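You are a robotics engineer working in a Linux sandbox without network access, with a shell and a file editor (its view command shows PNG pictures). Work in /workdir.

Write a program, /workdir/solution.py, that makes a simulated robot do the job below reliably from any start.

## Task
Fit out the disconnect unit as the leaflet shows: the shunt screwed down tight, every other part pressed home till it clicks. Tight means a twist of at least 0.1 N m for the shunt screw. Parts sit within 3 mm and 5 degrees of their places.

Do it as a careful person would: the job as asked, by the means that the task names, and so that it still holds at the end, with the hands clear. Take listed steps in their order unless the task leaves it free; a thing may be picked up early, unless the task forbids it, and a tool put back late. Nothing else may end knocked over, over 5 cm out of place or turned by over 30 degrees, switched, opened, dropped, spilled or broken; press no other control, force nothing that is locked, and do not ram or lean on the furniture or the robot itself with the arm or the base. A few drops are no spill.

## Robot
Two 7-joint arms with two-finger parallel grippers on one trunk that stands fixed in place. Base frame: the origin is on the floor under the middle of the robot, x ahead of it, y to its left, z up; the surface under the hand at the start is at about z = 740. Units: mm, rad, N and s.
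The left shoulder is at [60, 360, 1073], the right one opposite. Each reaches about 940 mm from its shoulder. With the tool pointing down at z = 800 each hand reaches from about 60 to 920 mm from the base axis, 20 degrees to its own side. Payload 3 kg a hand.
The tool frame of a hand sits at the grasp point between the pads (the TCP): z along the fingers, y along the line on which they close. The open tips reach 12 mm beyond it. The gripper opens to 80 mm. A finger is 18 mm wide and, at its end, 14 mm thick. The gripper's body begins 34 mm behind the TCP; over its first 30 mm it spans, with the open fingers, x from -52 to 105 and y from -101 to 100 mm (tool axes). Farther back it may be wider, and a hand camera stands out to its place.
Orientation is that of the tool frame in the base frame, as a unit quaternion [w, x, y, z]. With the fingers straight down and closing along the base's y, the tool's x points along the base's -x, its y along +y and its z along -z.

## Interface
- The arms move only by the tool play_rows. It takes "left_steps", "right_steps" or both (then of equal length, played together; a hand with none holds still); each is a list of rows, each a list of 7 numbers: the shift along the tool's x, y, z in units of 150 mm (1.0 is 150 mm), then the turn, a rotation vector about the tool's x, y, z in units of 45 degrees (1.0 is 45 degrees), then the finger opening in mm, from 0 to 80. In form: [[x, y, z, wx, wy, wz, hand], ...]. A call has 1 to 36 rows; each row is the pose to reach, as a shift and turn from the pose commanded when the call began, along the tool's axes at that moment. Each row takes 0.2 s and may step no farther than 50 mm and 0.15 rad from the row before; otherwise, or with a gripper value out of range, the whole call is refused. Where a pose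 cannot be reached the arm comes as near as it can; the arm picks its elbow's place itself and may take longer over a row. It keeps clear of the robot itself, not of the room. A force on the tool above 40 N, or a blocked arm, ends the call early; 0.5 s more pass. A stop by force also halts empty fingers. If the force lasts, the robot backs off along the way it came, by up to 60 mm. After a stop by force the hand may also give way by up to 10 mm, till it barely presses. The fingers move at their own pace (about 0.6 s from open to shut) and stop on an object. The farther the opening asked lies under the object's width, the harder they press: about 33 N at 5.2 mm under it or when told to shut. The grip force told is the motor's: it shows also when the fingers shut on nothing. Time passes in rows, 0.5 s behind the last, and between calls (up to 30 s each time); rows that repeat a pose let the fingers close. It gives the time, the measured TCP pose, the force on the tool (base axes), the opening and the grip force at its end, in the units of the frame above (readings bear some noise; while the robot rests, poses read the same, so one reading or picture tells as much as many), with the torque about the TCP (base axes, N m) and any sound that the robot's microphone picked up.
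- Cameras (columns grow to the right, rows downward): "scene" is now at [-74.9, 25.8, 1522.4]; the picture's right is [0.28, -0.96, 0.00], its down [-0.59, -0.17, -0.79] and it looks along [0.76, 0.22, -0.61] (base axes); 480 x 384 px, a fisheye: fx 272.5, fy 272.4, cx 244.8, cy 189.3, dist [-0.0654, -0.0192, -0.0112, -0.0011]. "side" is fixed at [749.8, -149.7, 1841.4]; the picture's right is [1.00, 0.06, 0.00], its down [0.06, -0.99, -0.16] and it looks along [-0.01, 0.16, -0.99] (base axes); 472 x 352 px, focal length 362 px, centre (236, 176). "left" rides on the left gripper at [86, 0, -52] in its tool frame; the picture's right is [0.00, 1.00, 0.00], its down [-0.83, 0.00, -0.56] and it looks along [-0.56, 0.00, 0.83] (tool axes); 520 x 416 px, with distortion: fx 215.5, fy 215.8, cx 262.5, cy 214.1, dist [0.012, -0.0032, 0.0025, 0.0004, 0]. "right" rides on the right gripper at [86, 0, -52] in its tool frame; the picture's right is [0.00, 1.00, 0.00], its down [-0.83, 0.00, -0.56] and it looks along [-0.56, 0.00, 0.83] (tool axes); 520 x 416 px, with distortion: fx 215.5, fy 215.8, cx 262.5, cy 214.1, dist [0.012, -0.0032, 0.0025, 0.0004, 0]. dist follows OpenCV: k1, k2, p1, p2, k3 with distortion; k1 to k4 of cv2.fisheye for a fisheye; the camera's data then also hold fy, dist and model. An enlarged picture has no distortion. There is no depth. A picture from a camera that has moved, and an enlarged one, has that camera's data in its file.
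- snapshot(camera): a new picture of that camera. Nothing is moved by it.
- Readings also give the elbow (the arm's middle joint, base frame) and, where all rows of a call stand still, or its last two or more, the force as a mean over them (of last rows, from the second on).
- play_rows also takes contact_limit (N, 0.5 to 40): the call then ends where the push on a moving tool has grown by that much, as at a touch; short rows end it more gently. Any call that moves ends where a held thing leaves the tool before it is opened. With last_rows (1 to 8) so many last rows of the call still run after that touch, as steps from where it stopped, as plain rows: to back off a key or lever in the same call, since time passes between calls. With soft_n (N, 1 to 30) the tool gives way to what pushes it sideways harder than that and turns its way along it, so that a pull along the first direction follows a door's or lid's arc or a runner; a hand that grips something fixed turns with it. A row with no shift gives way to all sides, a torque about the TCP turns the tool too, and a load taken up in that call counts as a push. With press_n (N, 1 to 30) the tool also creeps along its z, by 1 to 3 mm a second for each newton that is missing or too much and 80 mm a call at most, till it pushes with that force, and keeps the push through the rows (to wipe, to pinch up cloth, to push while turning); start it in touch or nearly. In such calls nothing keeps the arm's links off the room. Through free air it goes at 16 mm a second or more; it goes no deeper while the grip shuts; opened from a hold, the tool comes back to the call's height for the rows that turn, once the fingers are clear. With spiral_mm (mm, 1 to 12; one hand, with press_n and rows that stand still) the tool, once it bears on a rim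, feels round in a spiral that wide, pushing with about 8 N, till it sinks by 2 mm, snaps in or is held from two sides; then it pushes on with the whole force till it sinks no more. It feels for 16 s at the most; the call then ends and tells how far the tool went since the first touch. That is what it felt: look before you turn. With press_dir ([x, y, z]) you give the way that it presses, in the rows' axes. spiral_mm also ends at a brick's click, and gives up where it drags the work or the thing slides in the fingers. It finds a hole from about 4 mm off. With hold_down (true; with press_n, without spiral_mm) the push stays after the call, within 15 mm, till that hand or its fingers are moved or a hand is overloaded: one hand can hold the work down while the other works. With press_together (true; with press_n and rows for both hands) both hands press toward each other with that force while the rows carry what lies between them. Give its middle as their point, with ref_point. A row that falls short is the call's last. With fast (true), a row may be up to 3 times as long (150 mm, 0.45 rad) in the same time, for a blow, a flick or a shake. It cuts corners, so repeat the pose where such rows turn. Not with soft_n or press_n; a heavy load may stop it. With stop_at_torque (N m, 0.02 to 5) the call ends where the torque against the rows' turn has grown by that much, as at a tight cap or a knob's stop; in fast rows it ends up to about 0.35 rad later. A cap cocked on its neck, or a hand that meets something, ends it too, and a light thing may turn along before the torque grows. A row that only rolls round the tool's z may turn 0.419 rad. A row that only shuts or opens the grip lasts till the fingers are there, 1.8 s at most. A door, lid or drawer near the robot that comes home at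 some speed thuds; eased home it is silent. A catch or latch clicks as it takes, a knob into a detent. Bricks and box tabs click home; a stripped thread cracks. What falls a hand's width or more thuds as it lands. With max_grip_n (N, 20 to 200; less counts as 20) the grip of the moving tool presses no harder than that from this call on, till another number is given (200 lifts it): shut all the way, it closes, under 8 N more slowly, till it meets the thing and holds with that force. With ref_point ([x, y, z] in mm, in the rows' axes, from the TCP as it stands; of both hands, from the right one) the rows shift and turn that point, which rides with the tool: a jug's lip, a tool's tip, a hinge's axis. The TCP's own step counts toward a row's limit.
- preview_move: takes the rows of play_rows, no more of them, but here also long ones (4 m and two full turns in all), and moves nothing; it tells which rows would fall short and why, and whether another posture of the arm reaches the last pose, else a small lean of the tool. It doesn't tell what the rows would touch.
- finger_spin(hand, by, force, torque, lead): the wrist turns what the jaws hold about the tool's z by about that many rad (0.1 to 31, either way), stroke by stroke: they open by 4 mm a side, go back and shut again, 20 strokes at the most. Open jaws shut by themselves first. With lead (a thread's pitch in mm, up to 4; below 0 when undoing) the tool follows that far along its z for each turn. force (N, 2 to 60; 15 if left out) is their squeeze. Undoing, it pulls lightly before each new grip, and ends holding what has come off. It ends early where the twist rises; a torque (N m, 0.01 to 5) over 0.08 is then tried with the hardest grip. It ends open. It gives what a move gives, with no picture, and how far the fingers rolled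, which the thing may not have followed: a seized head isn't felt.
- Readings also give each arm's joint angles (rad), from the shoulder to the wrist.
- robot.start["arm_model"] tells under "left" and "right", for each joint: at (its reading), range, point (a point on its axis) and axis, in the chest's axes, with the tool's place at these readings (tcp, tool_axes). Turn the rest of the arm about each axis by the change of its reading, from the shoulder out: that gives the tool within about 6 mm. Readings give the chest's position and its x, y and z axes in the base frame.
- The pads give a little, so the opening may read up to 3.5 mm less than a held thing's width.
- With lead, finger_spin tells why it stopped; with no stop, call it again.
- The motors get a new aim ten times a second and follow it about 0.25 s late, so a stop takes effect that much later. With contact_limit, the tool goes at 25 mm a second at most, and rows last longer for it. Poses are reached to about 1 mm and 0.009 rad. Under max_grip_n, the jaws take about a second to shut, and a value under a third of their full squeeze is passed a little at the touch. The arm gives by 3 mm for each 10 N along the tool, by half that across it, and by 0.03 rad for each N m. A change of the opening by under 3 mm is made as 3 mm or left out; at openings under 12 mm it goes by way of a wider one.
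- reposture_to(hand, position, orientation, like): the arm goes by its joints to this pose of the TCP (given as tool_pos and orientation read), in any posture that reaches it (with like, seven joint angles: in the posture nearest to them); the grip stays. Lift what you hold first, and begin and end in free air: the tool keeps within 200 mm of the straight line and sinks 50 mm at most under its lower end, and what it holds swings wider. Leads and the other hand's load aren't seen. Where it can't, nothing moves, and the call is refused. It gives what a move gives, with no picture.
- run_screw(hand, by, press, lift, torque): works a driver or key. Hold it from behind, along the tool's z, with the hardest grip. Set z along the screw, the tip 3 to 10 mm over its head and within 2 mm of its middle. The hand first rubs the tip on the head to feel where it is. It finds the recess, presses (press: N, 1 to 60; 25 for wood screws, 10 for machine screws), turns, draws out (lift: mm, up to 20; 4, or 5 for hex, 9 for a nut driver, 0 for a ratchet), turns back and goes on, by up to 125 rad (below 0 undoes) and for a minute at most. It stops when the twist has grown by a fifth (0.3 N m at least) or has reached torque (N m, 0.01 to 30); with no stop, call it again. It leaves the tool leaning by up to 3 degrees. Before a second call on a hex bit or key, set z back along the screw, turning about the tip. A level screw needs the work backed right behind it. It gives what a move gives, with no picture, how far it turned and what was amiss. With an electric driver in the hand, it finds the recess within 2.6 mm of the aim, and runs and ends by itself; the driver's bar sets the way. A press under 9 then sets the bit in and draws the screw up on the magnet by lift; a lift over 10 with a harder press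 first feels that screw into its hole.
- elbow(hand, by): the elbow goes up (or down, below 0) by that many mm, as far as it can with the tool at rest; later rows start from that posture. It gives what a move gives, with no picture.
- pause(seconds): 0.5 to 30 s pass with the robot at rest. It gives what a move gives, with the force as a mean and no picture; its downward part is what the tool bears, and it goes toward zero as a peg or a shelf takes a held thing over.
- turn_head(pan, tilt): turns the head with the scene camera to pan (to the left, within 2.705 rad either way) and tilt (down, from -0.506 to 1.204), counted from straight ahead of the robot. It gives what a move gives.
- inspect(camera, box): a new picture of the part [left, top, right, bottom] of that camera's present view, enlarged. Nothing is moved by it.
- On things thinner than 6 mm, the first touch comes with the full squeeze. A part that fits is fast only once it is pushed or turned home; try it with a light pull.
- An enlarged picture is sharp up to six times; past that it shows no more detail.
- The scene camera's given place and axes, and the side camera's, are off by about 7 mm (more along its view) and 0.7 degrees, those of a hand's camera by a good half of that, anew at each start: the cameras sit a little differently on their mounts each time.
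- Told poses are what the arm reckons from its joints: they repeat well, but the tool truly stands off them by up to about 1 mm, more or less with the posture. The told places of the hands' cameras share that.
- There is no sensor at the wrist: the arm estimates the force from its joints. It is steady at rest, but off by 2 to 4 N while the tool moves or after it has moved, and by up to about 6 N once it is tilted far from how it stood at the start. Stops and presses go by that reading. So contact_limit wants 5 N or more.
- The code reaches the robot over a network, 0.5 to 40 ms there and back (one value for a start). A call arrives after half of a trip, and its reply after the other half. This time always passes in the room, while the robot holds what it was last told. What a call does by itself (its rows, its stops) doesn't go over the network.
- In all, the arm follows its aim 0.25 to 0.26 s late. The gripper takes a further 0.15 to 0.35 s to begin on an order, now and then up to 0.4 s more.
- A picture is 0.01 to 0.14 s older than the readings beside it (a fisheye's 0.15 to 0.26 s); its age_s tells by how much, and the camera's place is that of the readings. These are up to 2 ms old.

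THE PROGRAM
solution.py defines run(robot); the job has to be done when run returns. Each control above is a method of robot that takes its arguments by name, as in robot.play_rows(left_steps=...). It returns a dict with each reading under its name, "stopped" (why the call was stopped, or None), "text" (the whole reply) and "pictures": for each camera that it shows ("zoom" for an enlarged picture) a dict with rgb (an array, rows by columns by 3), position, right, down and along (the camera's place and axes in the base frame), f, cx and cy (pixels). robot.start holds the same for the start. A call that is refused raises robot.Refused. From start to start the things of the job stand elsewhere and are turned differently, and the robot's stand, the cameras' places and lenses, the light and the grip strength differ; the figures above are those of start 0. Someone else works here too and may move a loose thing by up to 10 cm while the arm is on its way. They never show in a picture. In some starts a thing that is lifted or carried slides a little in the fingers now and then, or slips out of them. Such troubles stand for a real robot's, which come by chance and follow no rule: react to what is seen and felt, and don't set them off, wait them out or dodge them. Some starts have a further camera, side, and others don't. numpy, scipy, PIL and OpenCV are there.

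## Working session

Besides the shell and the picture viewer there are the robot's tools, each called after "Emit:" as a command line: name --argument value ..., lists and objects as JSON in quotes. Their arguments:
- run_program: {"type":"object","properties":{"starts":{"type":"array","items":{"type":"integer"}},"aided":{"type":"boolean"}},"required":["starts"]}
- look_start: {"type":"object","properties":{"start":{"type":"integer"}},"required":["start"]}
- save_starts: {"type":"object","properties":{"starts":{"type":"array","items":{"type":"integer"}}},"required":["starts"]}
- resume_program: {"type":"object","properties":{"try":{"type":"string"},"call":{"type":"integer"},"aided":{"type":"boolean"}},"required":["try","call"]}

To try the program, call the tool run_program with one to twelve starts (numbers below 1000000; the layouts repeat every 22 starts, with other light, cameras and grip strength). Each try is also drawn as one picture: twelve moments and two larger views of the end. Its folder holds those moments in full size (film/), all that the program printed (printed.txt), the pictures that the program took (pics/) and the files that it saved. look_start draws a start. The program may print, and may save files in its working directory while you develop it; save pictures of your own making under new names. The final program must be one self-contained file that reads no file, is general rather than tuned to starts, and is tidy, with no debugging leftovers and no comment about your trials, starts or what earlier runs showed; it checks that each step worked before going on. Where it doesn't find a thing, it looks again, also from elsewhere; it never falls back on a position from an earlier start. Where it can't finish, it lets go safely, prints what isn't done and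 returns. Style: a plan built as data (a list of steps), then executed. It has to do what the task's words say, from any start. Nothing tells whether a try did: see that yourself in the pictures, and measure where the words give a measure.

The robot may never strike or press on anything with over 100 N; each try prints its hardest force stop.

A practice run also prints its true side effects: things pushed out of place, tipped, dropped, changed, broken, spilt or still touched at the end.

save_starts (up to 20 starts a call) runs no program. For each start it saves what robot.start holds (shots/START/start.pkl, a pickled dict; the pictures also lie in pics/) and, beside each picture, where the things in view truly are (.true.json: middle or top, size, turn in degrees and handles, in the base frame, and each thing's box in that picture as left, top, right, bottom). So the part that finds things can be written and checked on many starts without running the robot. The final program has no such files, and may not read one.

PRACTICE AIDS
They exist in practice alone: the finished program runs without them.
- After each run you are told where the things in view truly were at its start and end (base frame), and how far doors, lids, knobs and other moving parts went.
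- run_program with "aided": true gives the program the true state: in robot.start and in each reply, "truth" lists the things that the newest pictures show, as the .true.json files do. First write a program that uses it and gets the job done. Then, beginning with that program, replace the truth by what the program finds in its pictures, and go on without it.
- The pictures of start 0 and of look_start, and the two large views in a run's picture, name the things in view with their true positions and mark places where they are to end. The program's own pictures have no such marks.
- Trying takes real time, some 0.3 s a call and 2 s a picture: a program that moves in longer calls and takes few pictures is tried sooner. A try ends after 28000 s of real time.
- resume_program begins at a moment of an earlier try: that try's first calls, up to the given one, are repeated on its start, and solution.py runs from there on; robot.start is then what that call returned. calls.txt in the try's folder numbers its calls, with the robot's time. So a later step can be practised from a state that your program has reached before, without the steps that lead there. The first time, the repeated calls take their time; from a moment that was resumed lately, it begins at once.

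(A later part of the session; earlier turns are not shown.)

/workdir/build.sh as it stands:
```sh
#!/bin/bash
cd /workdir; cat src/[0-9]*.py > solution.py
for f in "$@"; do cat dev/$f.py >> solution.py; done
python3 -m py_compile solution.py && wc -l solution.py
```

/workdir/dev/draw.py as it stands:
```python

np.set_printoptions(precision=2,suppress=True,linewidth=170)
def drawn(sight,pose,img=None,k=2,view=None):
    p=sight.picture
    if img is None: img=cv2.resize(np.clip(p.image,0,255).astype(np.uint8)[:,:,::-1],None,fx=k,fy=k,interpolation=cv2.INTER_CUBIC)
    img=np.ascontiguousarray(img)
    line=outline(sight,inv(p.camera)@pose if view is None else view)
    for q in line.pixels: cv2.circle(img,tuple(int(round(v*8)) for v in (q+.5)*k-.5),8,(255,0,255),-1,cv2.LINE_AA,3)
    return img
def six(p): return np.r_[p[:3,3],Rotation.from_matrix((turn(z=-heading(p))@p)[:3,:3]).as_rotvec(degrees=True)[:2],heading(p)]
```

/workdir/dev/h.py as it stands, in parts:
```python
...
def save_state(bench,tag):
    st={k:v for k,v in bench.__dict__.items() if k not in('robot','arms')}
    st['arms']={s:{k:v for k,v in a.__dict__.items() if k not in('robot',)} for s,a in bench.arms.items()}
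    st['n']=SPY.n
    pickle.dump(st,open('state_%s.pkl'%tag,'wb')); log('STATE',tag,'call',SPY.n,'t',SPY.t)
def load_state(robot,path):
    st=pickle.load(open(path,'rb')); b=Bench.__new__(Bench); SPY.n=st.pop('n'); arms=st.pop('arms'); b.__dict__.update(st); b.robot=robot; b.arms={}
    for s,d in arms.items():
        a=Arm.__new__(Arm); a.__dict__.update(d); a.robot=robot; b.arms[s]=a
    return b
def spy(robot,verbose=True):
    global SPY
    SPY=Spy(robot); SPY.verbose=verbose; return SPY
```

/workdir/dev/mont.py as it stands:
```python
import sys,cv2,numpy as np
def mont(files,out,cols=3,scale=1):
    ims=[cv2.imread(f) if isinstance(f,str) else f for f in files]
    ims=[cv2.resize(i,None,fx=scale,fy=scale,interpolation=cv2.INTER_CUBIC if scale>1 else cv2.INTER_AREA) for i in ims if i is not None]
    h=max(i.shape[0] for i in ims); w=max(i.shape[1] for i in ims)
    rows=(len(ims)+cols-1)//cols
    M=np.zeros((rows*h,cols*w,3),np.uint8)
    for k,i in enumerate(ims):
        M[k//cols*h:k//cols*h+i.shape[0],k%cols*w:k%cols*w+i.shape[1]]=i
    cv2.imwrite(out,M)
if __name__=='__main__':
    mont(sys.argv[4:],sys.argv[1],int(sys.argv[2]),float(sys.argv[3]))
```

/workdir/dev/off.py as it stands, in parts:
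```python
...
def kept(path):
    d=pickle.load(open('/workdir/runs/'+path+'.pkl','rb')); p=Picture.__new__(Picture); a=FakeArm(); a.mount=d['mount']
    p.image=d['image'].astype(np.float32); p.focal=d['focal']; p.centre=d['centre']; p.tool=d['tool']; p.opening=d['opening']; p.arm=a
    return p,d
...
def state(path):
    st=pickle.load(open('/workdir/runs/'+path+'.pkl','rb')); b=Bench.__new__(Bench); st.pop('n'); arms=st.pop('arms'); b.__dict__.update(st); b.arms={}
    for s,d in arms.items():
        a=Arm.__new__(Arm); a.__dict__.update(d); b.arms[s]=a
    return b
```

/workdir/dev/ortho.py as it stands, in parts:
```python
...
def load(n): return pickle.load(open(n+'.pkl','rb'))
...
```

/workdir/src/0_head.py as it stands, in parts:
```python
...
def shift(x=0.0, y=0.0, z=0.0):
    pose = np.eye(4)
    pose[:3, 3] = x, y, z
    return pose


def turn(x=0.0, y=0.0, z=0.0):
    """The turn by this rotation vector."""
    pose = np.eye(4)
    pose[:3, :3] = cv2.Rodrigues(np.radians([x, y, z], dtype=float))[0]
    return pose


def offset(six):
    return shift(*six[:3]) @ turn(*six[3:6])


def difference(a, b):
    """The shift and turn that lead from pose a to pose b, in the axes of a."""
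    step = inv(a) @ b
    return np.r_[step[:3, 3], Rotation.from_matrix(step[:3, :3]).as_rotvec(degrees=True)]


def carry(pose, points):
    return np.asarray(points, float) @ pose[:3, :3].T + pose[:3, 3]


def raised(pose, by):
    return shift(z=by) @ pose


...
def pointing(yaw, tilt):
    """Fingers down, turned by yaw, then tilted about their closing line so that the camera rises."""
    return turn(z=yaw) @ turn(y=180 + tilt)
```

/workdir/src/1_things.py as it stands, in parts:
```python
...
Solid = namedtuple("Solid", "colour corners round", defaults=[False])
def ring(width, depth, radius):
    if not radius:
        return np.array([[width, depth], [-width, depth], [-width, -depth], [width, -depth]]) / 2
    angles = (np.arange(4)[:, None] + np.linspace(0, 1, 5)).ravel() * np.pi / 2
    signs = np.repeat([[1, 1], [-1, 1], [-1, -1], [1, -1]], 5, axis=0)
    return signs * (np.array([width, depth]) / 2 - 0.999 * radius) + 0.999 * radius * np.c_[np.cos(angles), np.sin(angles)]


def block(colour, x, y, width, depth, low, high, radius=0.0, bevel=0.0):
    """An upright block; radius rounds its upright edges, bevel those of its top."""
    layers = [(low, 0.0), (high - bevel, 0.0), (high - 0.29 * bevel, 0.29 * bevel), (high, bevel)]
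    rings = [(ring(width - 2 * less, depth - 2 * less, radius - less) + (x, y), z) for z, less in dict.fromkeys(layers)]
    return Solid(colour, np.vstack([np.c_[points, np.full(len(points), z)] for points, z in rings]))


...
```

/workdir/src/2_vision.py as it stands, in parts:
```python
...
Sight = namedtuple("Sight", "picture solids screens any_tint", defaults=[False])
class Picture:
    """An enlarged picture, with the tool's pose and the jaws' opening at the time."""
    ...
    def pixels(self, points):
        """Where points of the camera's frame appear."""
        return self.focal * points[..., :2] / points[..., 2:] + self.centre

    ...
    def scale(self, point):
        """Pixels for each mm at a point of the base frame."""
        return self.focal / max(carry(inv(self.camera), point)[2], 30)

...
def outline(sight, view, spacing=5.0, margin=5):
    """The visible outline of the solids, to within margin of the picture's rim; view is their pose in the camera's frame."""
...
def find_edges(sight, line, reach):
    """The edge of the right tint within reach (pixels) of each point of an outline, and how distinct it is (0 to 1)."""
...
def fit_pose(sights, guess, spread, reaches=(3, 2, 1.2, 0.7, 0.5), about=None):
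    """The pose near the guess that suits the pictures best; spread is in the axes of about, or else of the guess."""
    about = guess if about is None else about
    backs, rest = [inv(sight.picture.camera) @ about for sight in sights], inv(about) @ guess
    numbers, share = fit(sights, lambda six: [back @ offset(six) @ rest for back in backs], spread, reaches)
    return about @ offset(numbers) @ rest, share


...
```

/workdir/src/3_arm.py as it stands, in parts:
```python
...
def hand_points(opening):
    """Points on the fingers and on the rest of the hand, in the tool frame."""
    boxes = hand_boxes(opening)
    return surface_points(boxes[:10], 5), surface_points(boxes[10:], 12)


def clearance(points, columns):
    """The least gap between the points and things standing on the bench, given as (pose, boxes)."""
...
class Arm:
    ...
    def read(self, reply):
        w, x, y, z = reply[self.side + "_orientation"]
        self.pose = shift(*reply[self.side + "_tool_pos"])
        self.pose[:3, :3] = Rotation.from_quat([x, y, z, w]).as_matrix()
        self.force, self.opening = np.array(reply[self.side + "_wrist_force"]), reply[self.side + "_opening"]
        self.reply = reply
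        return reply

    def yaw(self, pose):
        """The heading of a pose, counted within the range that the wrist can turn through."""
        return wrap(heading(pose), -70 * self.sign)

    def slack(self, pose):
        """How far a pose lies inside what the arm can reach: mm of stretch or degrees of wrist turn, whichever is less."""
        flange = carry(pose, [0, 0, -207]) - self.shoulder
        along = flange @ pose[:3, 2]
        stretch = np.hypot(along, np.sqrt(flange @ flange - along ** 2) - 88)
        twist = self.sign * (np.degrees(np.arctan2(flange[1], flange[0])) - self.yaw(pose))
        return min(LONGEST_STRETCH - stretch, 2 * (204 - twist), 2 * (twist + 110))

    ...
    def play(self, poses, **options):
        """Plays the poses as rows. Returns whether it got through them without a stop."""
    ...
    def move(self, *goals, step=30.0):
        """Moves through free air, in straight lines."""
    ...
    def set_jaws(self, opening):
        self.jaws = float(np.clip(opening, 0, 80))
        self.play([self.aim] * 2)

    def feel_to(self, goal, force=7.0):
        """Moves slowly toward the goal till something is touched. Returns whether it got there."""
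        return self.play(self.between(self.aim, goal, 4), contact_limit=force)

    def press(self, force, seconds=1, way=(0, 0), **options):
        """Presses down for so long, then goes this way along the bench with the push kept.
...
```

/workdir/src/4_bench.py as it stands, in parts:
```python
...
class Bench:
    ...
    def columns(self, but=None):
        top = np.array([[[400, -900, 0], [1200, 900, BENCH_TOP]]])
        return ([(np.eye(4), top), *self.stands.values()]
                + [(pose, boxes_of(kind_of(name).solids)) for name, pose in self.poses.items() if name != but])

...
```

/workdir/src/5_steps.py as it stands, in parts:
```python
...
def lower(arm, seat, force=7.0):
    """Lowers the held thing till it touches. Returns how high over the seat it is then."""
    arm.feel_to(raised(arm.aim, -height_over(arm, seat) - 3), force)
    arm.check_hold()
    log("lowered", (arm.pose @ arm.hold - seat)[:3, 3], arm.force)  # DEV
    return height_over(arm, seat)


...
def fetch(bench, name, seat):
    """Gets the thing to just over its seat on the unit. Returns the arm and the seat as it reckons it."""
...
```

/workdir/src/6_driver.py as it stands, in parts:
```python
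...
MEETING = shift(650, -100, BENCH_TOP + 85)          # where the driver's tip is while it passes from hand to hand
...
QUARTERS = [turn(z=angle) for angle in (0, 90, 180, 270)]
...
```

View /workdir/view/a.png

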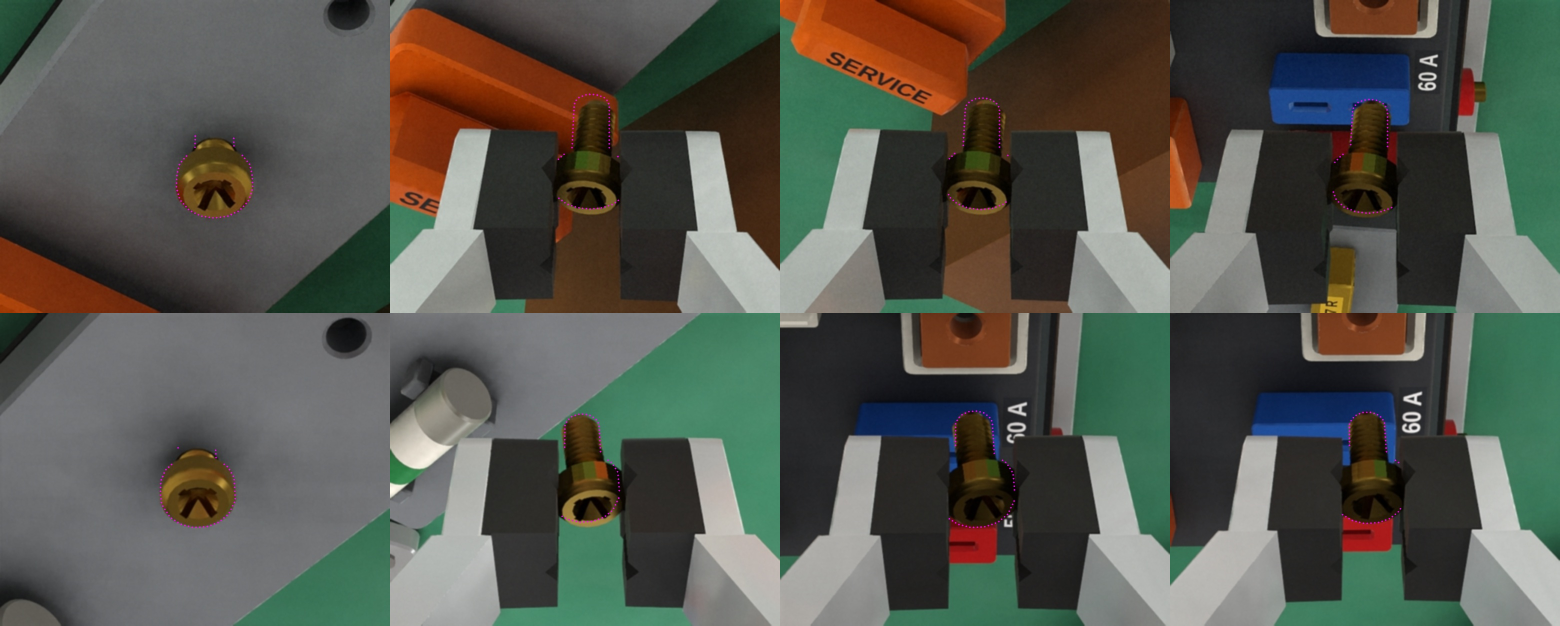

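```bash
cd /workdir && cat > dev/o24.py <<'EOF'
# collects in-hand screw pictures with the hold known from the pick
from off import *
import re
data=[]
for r in sorted(glob.glob('/workdir/runs/02[4-9]_*')):
    first=None
    for l in open(r+'/trace.txt'):
        if l.startswith('seen'): first=None; fresh=True
        if l.startswith('lowered'): fresh=False
        m=re.match(r'in hand (screw.*?) \[(.*?)\] ([\d.]+) (k\d+)',l)
        if m and fresh:
            v=np.array([float(x) for x in m.group(2).split()]); p,d=kept(r.split('/')[-1]+'/'+m.group(4))
            hold=inv(p.tool)@d['pose']; old=shift(z=2)@offset(v)@shift(z=-2); old=inv(old)@hold
            second=first is not None
            if first is None: first=old
            data.append((r.split('/')[-1]+'/'+m.group(4),first,second))
pickle.dump(data,open('screws.pkl','wb')); print(len(data))
ims=[]
for n,h,second in data:
    if not second and len(ims)<12 and n>'027':
        p,d=kept(n); c=p.pixels(carry(inv(p.arm.mount),carry(h,(0,0,-3)))).astype(int)
        im=np.clip(255*(p.image/255)**.7,0,255).astype(np.uint8)[:,:,::-1]; ims.append(cv2.getRectSubPix(np.ascontiguousarray(im),(130,200),tuple(map(float,c))))
mont(ims,'/workdir/view/a.png',6,2)
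print(p.focal,p.image.shape)
EOF
cd dev && python3 o24.py
```

```text
83
891.5 (417, 520, 3)
```

View /workdir/view/a.png

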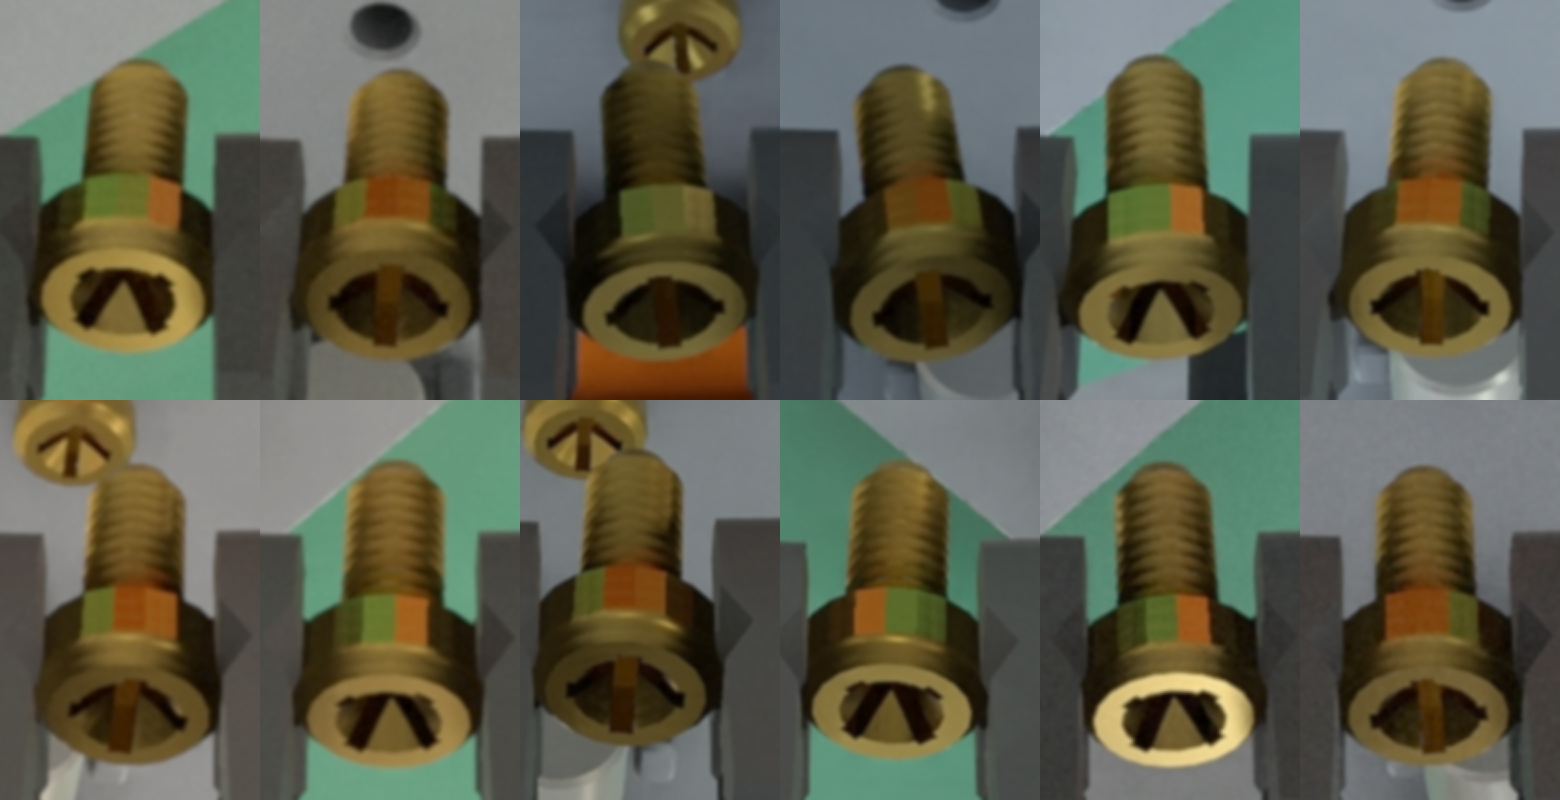

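```bash
cd /workdir && cat > dev/o25.py <<'EOF'
from off import *
data=pickle.load(open('screws.pkl','rb'))
def cone(colour,layers):
    return Solid(colour,np.vstack([np.c_[ring(d,d,d/2),np.full(20,z)] for z,d in layers]))
def model(q):
    D,h,b,d,L,c,t=q
    return [cone('yellow',[(0,D),(h-b,D),(h-.3*b,D-.6*b*t),(h,D-2*b*t)]),cone('yellow',[(0,d),(-L+c,d),(-L,d-2*c)])]
def chroma(p):
    q=Picture.__new__(Picture); q.__dict__.update(p.__dict__); q.image=150*p.image/(p.image.max(2,keepdims=True)+12); return q
pics=[]
for n,h,second in data:
    p,d=kept(n); h=shift(y=-h[1,3])@h
    pics.append((n,chroma(p),d['screens'],h,second))
if __name__=='__main__':
  q=np.array([10.8,4,1.3,5.8,11.8,1,1.]); first=[e for e in pics if not e[4]]
  for it in range(3):
    A=[];B=[]
    for n,p,scr,h,_ in first:
        pads=p.tool@shift(z=2); s=Sight(p,model(q),scr)
        pose,sh=fit_pose([s],p.tool@h,[.3,.6,.3,.3,1.5,.3],(1.5,1,.7,.5),about=pads)
        if sh<.8: continue
        view=inv(p.camera)@pose; line=outline(s,view,3); e,w=find_edges(s,line,5); sc=p.scale(pose[:3,3])
        def support(qq,v=view):
            px=np.stack([p.pixels(carry(v,so.corners)) if len(so.corners)==80 else np.resize(p.pixels(carry(v,so.corners)),(80,2)) for so in model(qq)])
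            own=(line.points[:,2]<-1e-6).astype(int)
            return (px[own]*line.normals[:,None]).sum(2).max(1)
        r=((e*line.normals).sum(1)-support(q))/sc; w=w/(1+(r/.25)**2)
        J=np.array([(support(q+.02*u)-support(q))/.02/sc for u in np.eye(7)]).T
        K=np.array([(support(q,inv(p.camera)@pads@offset(.02*u)@inv(pads)@pose)-support(q))/.02/sc for u in np.eye(6)]).T
        d0=difference(pads,pose@inv(p.tool@h)@pads); S=np.diag(1/np.array([.4,.6,.3,.5,2,.5]))*.6
        M=np.block([[J*np.sqrt(w)[:,None],K*np.sqrt(w)[:,None]],[np.zeros((6,7)),S]]); y=np.r_[r*np.sqrt(w),-S@d0]
        P=np.eye(len(y))-M[:,7:]@np.linalg.pinv(M[:,7:]); A.append(P@M[:,:7]); B.append(P@y)
    A=np.vstack(A+[np.eye(7)*1.]); B=np.concatenate(B+[np.zeros(7)]); q=q+np.linalg.lstsq(A,B,rcond=None)[0]; print(len(B),q)
  out=[];ims=[]
  for n,p,scr,h,second in pics:
    pads=p.tool@shift(z=2); s=Sight(p,model(q),scr)
    pose,sh=fit_pose([s],p.tool@h,[2,.6,2,.4,4,.4],(2,1.2,.7,.5,.5),about=pads)
    tip=carry(inv(p.tool)@pose,(0,0,-11))-carry(h,(0,0,-11)); out.append((second,*tip,difference(pads,pose@inv(p.tool@h)@pads)[4],sh))
    if abs(tip[0])>1.3 or sh<.8: print(n,second,np.array(out[-1][1:])); ims.append(drawn(s,pose,k=1)[100:340,150:370])
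  out=np.array(out)
  for k in (0,1): o=out[out[:,0]==k]; print(k,'median',np.median(o,0),'mad',1.48*np.median(abs(o-np.median(o,0)),0))
  mont(ims[:21],'/workdir/view/a.png',7,1)
EOF
cd dev && time python3 o25.py
```

```text
2913 [10.64  4.26  1.36  5.87 12.02  1.3   1.29]
3028 [10.6   4.37  1.37  5.89 12.25  1.55  1.51]
3038 [10.6   4.47  1.42  5.9  12.46  1.76  1.71]
024_start3/k009 True [-0.02  0.13 -0.05 -0.63  0.7 ]
024_start3/k013 False [ 0.67  0.81 -0.65  0.72  0.75]
024_start4/k007 True [ 0.66  0.27 -0.37 -0.25  0.79]
024_start4/k010 False [-0.72 -0.18 -0.59 -0.68  0.06]
024_start4/k011 True [-1.02  0.07 -0.91 -1.05  0.05]
024_start4/k012 True [-1.04  0.05 -0.93 -1.02  0.06]
024_start4/k013 True [-0.44 -0.14 -0.33 -0.54  0.04]
024_start8/k011 True [ 0.69  0.04 -0.17  0.77  0.72]
025_start106/k008 True [ 1.37 -0.31 -1.85  1.03  0.69]
025_start106/k015 False [ 2.65 -0.07  0.25  2.06  0.95]
025_start106/k016 True [ 2.12 -0.29  1.52  1.49  0.47]
025_start107/k009 True [ 1.42  0.28 -0.89  1.86  0.73]
027_start110/k009 True [ 1.81 -0.15 -0.21  1.76  0.6 ]
027_start111/k007 False [ 0.25 -0.39 -0.68  0.94  0.61]
027_start111/k011 False [ 0.49 -0.18 -0.5  -0.29  0.51]
027_start111/k012 True [-0.07 -1.06 -0.22 -0.05  0.65]
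027_start112/k008 True [ 0.08 -0.31 -1.83  0.37  0.55]
027_start115/k007 True [ 0.25  0.17 -0.4  -0.33  0.73]
027_start116/k007 True [ 0.48  0.18 -1.47  0.31  0.45]
027_start124/k007 True [ 0.87 -0.14 -0.96  1.16  0.69]
027_start124/k010 False [ 0.65 -0.88 -0.84  2.25  0.8 ]
027_start124/k011 True [ 0.57 -0.96 -0.78  1.91  0.74]
027_start125/k006 False [ 0.5   0.58 -0.26  0.32  0.58]
027_start125/k007 True [ 0.24  0.67 -0.01  0.5   0.38]
027_start125/k010 False [-0.53  0.28 -0.2  -0.51  0.35]
027_start125/k011 True [-0.36  0.74 -0.33 -0.45  0.5 ]
027_start125/k012 True [ 0.2   0.84 -0.48  0.79  0.78]
027_start130/k006 False [-0.26 -0.48  0.14 -1.84  0.75]
027_start130/k007 True [ 0.71 -0.49 -0.41  1.31  0.72]
027_start130/k010 False [ 0.44 -0.75 -0.56  0.71  0.69]
027_start130/k011 True [ 0.36 -0.86 -0.5   0.69  0.71]
027_start131/k007 True [ 0.23 -0.02  0.05  0.6   0.68]
0 median [ 0.   -0.04  0.01 -0.14  0.07  0.95] mad [0.   0.45 0.37 0.32 0.63 0.08]
1 median [ 1.    0.09  0.07 -0.21 -0.24  0.79] mad [0.   0.52 0.33 0.3  0.75 0.14]
real	0m8.279s
user	0m8.340s
sys	0m0.276s
```

View /workdir/view/a.png

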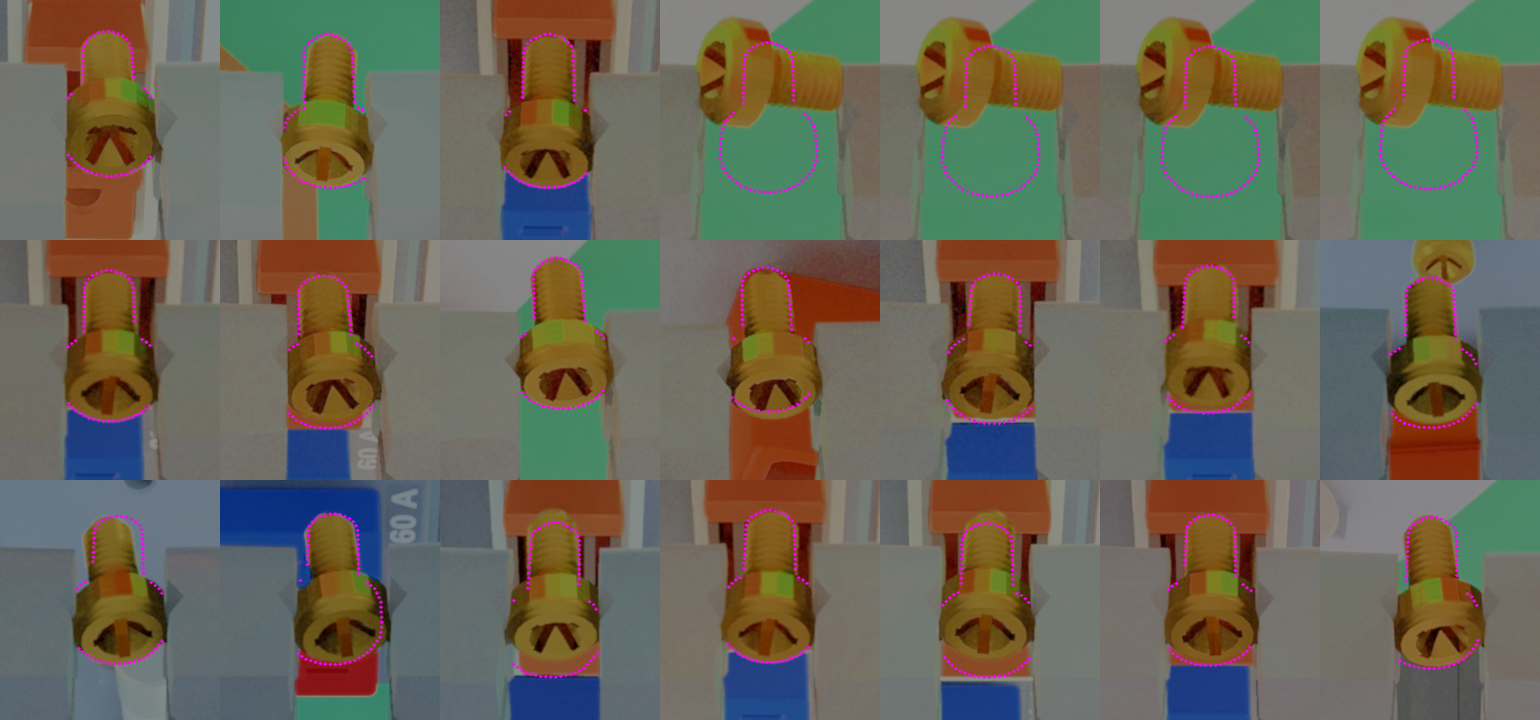

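```bash
cd /workdir && grep "STATE 13" runs/027_start115/trace.txt; cat > dev/t5.py <<'EOF'
def run(robot):
    robot=spy(robot,False); b=load_state(robot,'/workdir/runs/027_start115/state_13.pkl')
    arm,place=fetch(b,'cover',shift(0,0,30)); save_state(b,'over')
    lower(arm,place)
    p0=arm.pose
    def st(t): print(t,(arm.pose-p0)[:3,3],arm.force,arm.reply.get('heard'),arm.reply['stopped'])
    arm.press(12,3); st('12'); arm.press(24,3); st('24'); print(arm.reply['text'].split('head pan')[1], list(arm.reply))
    arm.play([arm.aim]*3); st('still')
    arm.press(1,2); st('1 N')
    arm.set_jaws(30); st('open')
    for k in range(4): arm.play([raised(arm.aim,2)]*2); st('up2')
    arm.set_jaws(60); arm.move(raised(p0,30)); st('up'); arm.set_jaws(0)
    arm.feel_to(raised(p0,0),6); st('touch'); p0=arm.pose
    arm.press(24,3); st('24')
    for k in range(3): arm.play([raised(arm.aim,2)]*2); st('up2')
    arm.move(raised(p0,5)); arm.feel_to(raised(p0,-3),6); st('touch'); p0=arm.pose
    arm.press(24,3); st('24'); arm.read(robot.pause(seconds=.5)); st('pause')
    for k in range(2): arm.play([raised(arm.aim,2)]*2); st('up2')
EOF
./build.sh draw h snap t5
```

```text
STATE 13 call 368 t 524.0
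1415 solution.py
```

Emit:
resume_program --try "runs/027_start115" --call 368

```text
start 115: the program crashed; ended at 579 s after 37 calls; force stops 0; side effects: du cover is still touched; picture: runs/028_start115/film.png
truly, at the start (base frame, mm): copper shunt middle [808.0, -282.0, 750.0], turned -95.0 degrees; shunt screw middle [676.0, -356.0, 762.0], turned -99.0 degrees; shunt screw middle [671.0, -385.0, 762.0], turned -99.0 degrees; cartridge fuse middle [686.0, -294.0, 771.0], turned -99.0 degrees; precharge resistor middle [637.0, 184.0, 761.0], turned -93.0 degrees; precharge relay middle [646.0, 369.0, 765.0], turned -93.0 degrees; heater relay middle [644.0, 319.0, 765.0], turned -93.0 degrees; large blade fuse middle [641.0, 271.0, 763.0], turned -93.0 degrees; large blade fuse middle [640.0, 238.0, 763.0], turned -93.0 degrees; clear cover middle [795.0, 301.0, 776.0], turned -77.0 degrees; service plug middle [663.0, -431.0, 771.0], turned -99.0 degrees; relay holder middle [641.0, 271.0, 749.0], turned -93.0 degrees; fuse holder middle [676.0, -356.0, 755.0], turned -99.0 degrees
truly, at the end (base frame, mm): copper shunt middle [733.0, -56.0, 797.0], turned 90.0 degrees; shunt screw middle [733.0, -29.0, 791.0], turned 157.0 degrees; shunt screw middle [733.0, -81.0, 791.0], turned -170.0 degrees; cartridge fuse middle [770.0, -60.0, 793.0], turned -90.0 degrees; precharge resistor middle [806.0, -75.0, 790.0], turned -90.0 degrees; precharge relay middle [800.0, 38.0, 796.0], turned -90.0 degrees; heater relay middle [799.0, -8.0, 797.0], turned -90.0 degrees; large blade fuse middle [742.0, 42.0, 793.0], turned -90.0 degrees; large blade fuse middle [742.0, 12.0, 793.0], turned -90.0 degrees; clear cover middle [770.0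, -50.0, 806.0], turned -90.0 degrees; service plug middle [664.0, -431.0, 771.0], turned -100.0 degrees; leaflet middle [1066.0, -18.0, 873.0], turned -94.0 degrees; fuse holder middle [676.0, -356.0, 755.0], turned -100.0 degrees; relay holder middle [641.0, 271.0, 749.0], turned -93.0 degrees; way bar (green end pushed in: it drives in; red: o middle [954.0, -362.0, 848.0], slid to 5.0 (shut -5.0, open 5.0); electric cross screwdriver middle [959.0, -363.0, 899.0], turned -91.0 degrees
truly, parts that move: way bar (green end pushed in: it drives in; red: o slides from -5 (shut) to 5 (open) mm: 5 at the start, 5 to 5 on the way, 5 at the end; electric cross screwdriver shaft turns from 0 (shut) to 360 (open) degrees: -0 at the start, -3809.4 to -0 on the way, -3809.4 at the end
12 [-0.1  0.1 -0.3] [ 4.3 -2.2  8.8] None None
24 [ 0.6 -0.4 -1.5] [ 7.2 -5.2 21. ] snap None
, tilt: [-0.185, 0.712]
heard: snap ['stopped', 'text', 'time_s', 'left_tool_pos', 'left_orientation', 'left_wrist_force', 'left_mean force', 'left_ft_torque', 'left_opening', 'left_grip_force', 'left_joint angles', 'left_elbow', 'right_tool_pos', 'right_orientation', 'right_wrist_force', 'right_mean force', 'right_ft_torque', 'right_opening', 'right_grip_force', 'right_joint angles', 'right_elbow', "left joints allow a turn about the tool's z of", 'chest position', 'chest axes', 'head pan, tilt', 'heard', 'pictures']
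still [ 0.6 -0.4 -1.5] [ 5.7 -3.9 22.4] None None
1 N [ 0.6 -0.4 -1.5] [ 3.  -0.7 -0.5] None None
open [ 0.6 -0.4 -1.4] [-1.3  0.9  1.8] None None
up2 [-0.5 -0.2  1.7] [0.4 1.1 0.8] None None
up2 [-0.4 -0.2  3.7] [0.3 1.1 0.1] None None
up2 [-0.4 -0.4  5.9] [ 0.3 -0.4 -0.4] None None
up2 [-0.4 -0.4  7.1] [ 0.3  0.2 -0.3] None None
up [ 0.4  0.5 30.8] [0.  0.  1.8] None None
touch [ 0.   0.3 20.4] [ 0.1 -0.3  2.5] None stopped in row 5 (left hand): the force on the tool changed by as much as was asked; the commanded pose now lies on the row's line, as far along as the tool got
24 [-0.1  0.   0. ] [-3.8 -0.6 25.6] None None
up2 [-0.1  0.   0. ] [-2.4 -1.1 22.5] None None
up2 [-0.1  0.   0. ] [-1.  -1.8 19.3] None None
up2 [-0.1  0.   0. ] [ 0.4 -2.3 16.3] None None
Traceback (most recent call last):
  File "solution.py", line 1413, in run
    arm.move(raised(p0,5)); arm.feel_to(raised(p0,-3),6); st('touch'); p0=arm.pose
    ~~~~~~~~^^^^^^^^^^^^^^
  File "solution.py", line 607, in move
    raise Trouble(f"the {self.side} arm fell short of its goal")
<run_path>.Trouble: the left arm fell short of its goal
```

```bash
cd /workdir/dev && grep -E "^  \[1(18|19|20)\]" ../runs/027_start111/trace.txt | cut -c1-330; cat > o26.py <<'EOF'
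from off import *
b=state('027_start111/state_t1'); a=b.arms['right']; print(a.reply['right_joint angles'],six(a.pose),a.yaw(a.pose),a.slack(a.pose),a.reply['right_elbow'])
m=pickle.load(open('/workdir/shots/1/start.pkl','rb'))['arm_model']['right']; print(m['range'])
print(six(inv(a.hold)))
for q in QUARTERS: t=MEETING@q@inv(a.hold); print(six(t),a.yaw(t),a.slack(t))
print(six(b.poses['block']))
b=state('027_start124/state_4'); a=b.arms['right']; p=b.poses['driver']; print(six(p))
for ang in (0,90,180,270):
  for tilt in (45,57,66,75,90):
    t=p@turn(z=ang)@shift(z=203)@pointing(0,tilt)@shift(z=-2)
    if a.slack(t)>-40: print(ang,tilt,a.yaw(t),a.slack(t),a.slack(raised(t,45)),[clearance(carry(t,q),b.columns()) for q in hand_points(51)])
EOF
python3 o26.py
```

```text
  [118] 178.5 play_rows r  p[763.3, -203.3, 1037.5] F[-0.2, -1.5, -2.7] o42.0 g27.9 right hand out of reach, approached as far as the arm can: row 13 (row 13: the arm is stretched; short by 15.0 mm and 0.105 rad) / stops so far: 1, the hardest at 40 N
  [119] 179.4 play_rows r  p[754.3, -198.2, 1034.8] F[0.1, -1.2, -2.8] o42.0 g27.6 right hand out of reach, approached as far as the arm can: row 1 (row 1: the arm is stretched; short by 9.0 mm and 0.07 rad) / stops so far: 1, the hardest at 40 N
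  [120] 180.3 play_rows r  p[745.7, -192.4, 1033.4] F[0.6, -1.9, -1.8] o42.0 g27.7 right hand out of reach, approached as far as the arm can: row 1 (row 1: the arm is stretched; short by 8.0 mm and 0.052 rad) / stops so far: 1, the hardest at 40 N
[-0.044, 1.147, 0.297, 0.463, 0.443, 1.997, -2.032] [ 745.7  -192.4  1033.4     0.12  132.96  130.32] 130.32282392004367 -14.8317421737097 [381.1, -349.9, 1130.8]
[[-2.86234, 2.86234], [-1.72788, 1.72788], [-2.86234, 2.86234], [0.10472, 3.03687], [-2.86234, 2.86234], [-0.57596, 3.12414], [-3.64774, 2.07694]]
[  0.08   0.93 204.48  -0.05 132.66 -89.93]
[ 650.08  -99.07 1029.48   -0.05  132.66  -89.93] -89.92641196852173 -29.845151778141428
[ 649.07  -99.92 1029.48   -0.05  132.66    0.07] 0.07358803147828041 158.60178397112898
[ 649.92 -100.93 1029.48   -0.05  132.66   90.07] 90.07358803147827 184.70236317436206
[ 650.93 -100.08 1029.48   -0.05  132.66 -179.93] 180.07358803147827 -36.39847505188027
[ 949.08 -363.69  740.      0.      0.    125.74]
[ 974.24 -372.9   746.      0.      0.    125.37]
0 57 125.37032620088706 -38.444157356107326 -37.97931282567254 [np.float64(4.499999999999886), np.float64(9.809292709289155)]
0 66 125.37032620088706 -33.813635815009775 -31.981033160373613 [np.float64(4.499999999999886), np.float64(10.191811339826705)]
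0 75 125.37032620088706 -31.87082054289283 -28.67753753689783 [np.float64(4.499999999999886), np.float64(12.427470711873298)]
0 90 125.37032620088706 -34.54773516929754 -29.078648030080103 [np.float64(4.499999999999886), np.float64(14.999999999999886)]
90 45 215.370326200887 -36.88155645575364 -36.88155645575364 [np.float64(4.499999999999886), np.float64(9.695828661686978)]
90 57 215.370326200887 -39.608772348995274 -39.608772348995274 [np.float64(4.499999999999886), np.float64(9.809292709289155)]
```

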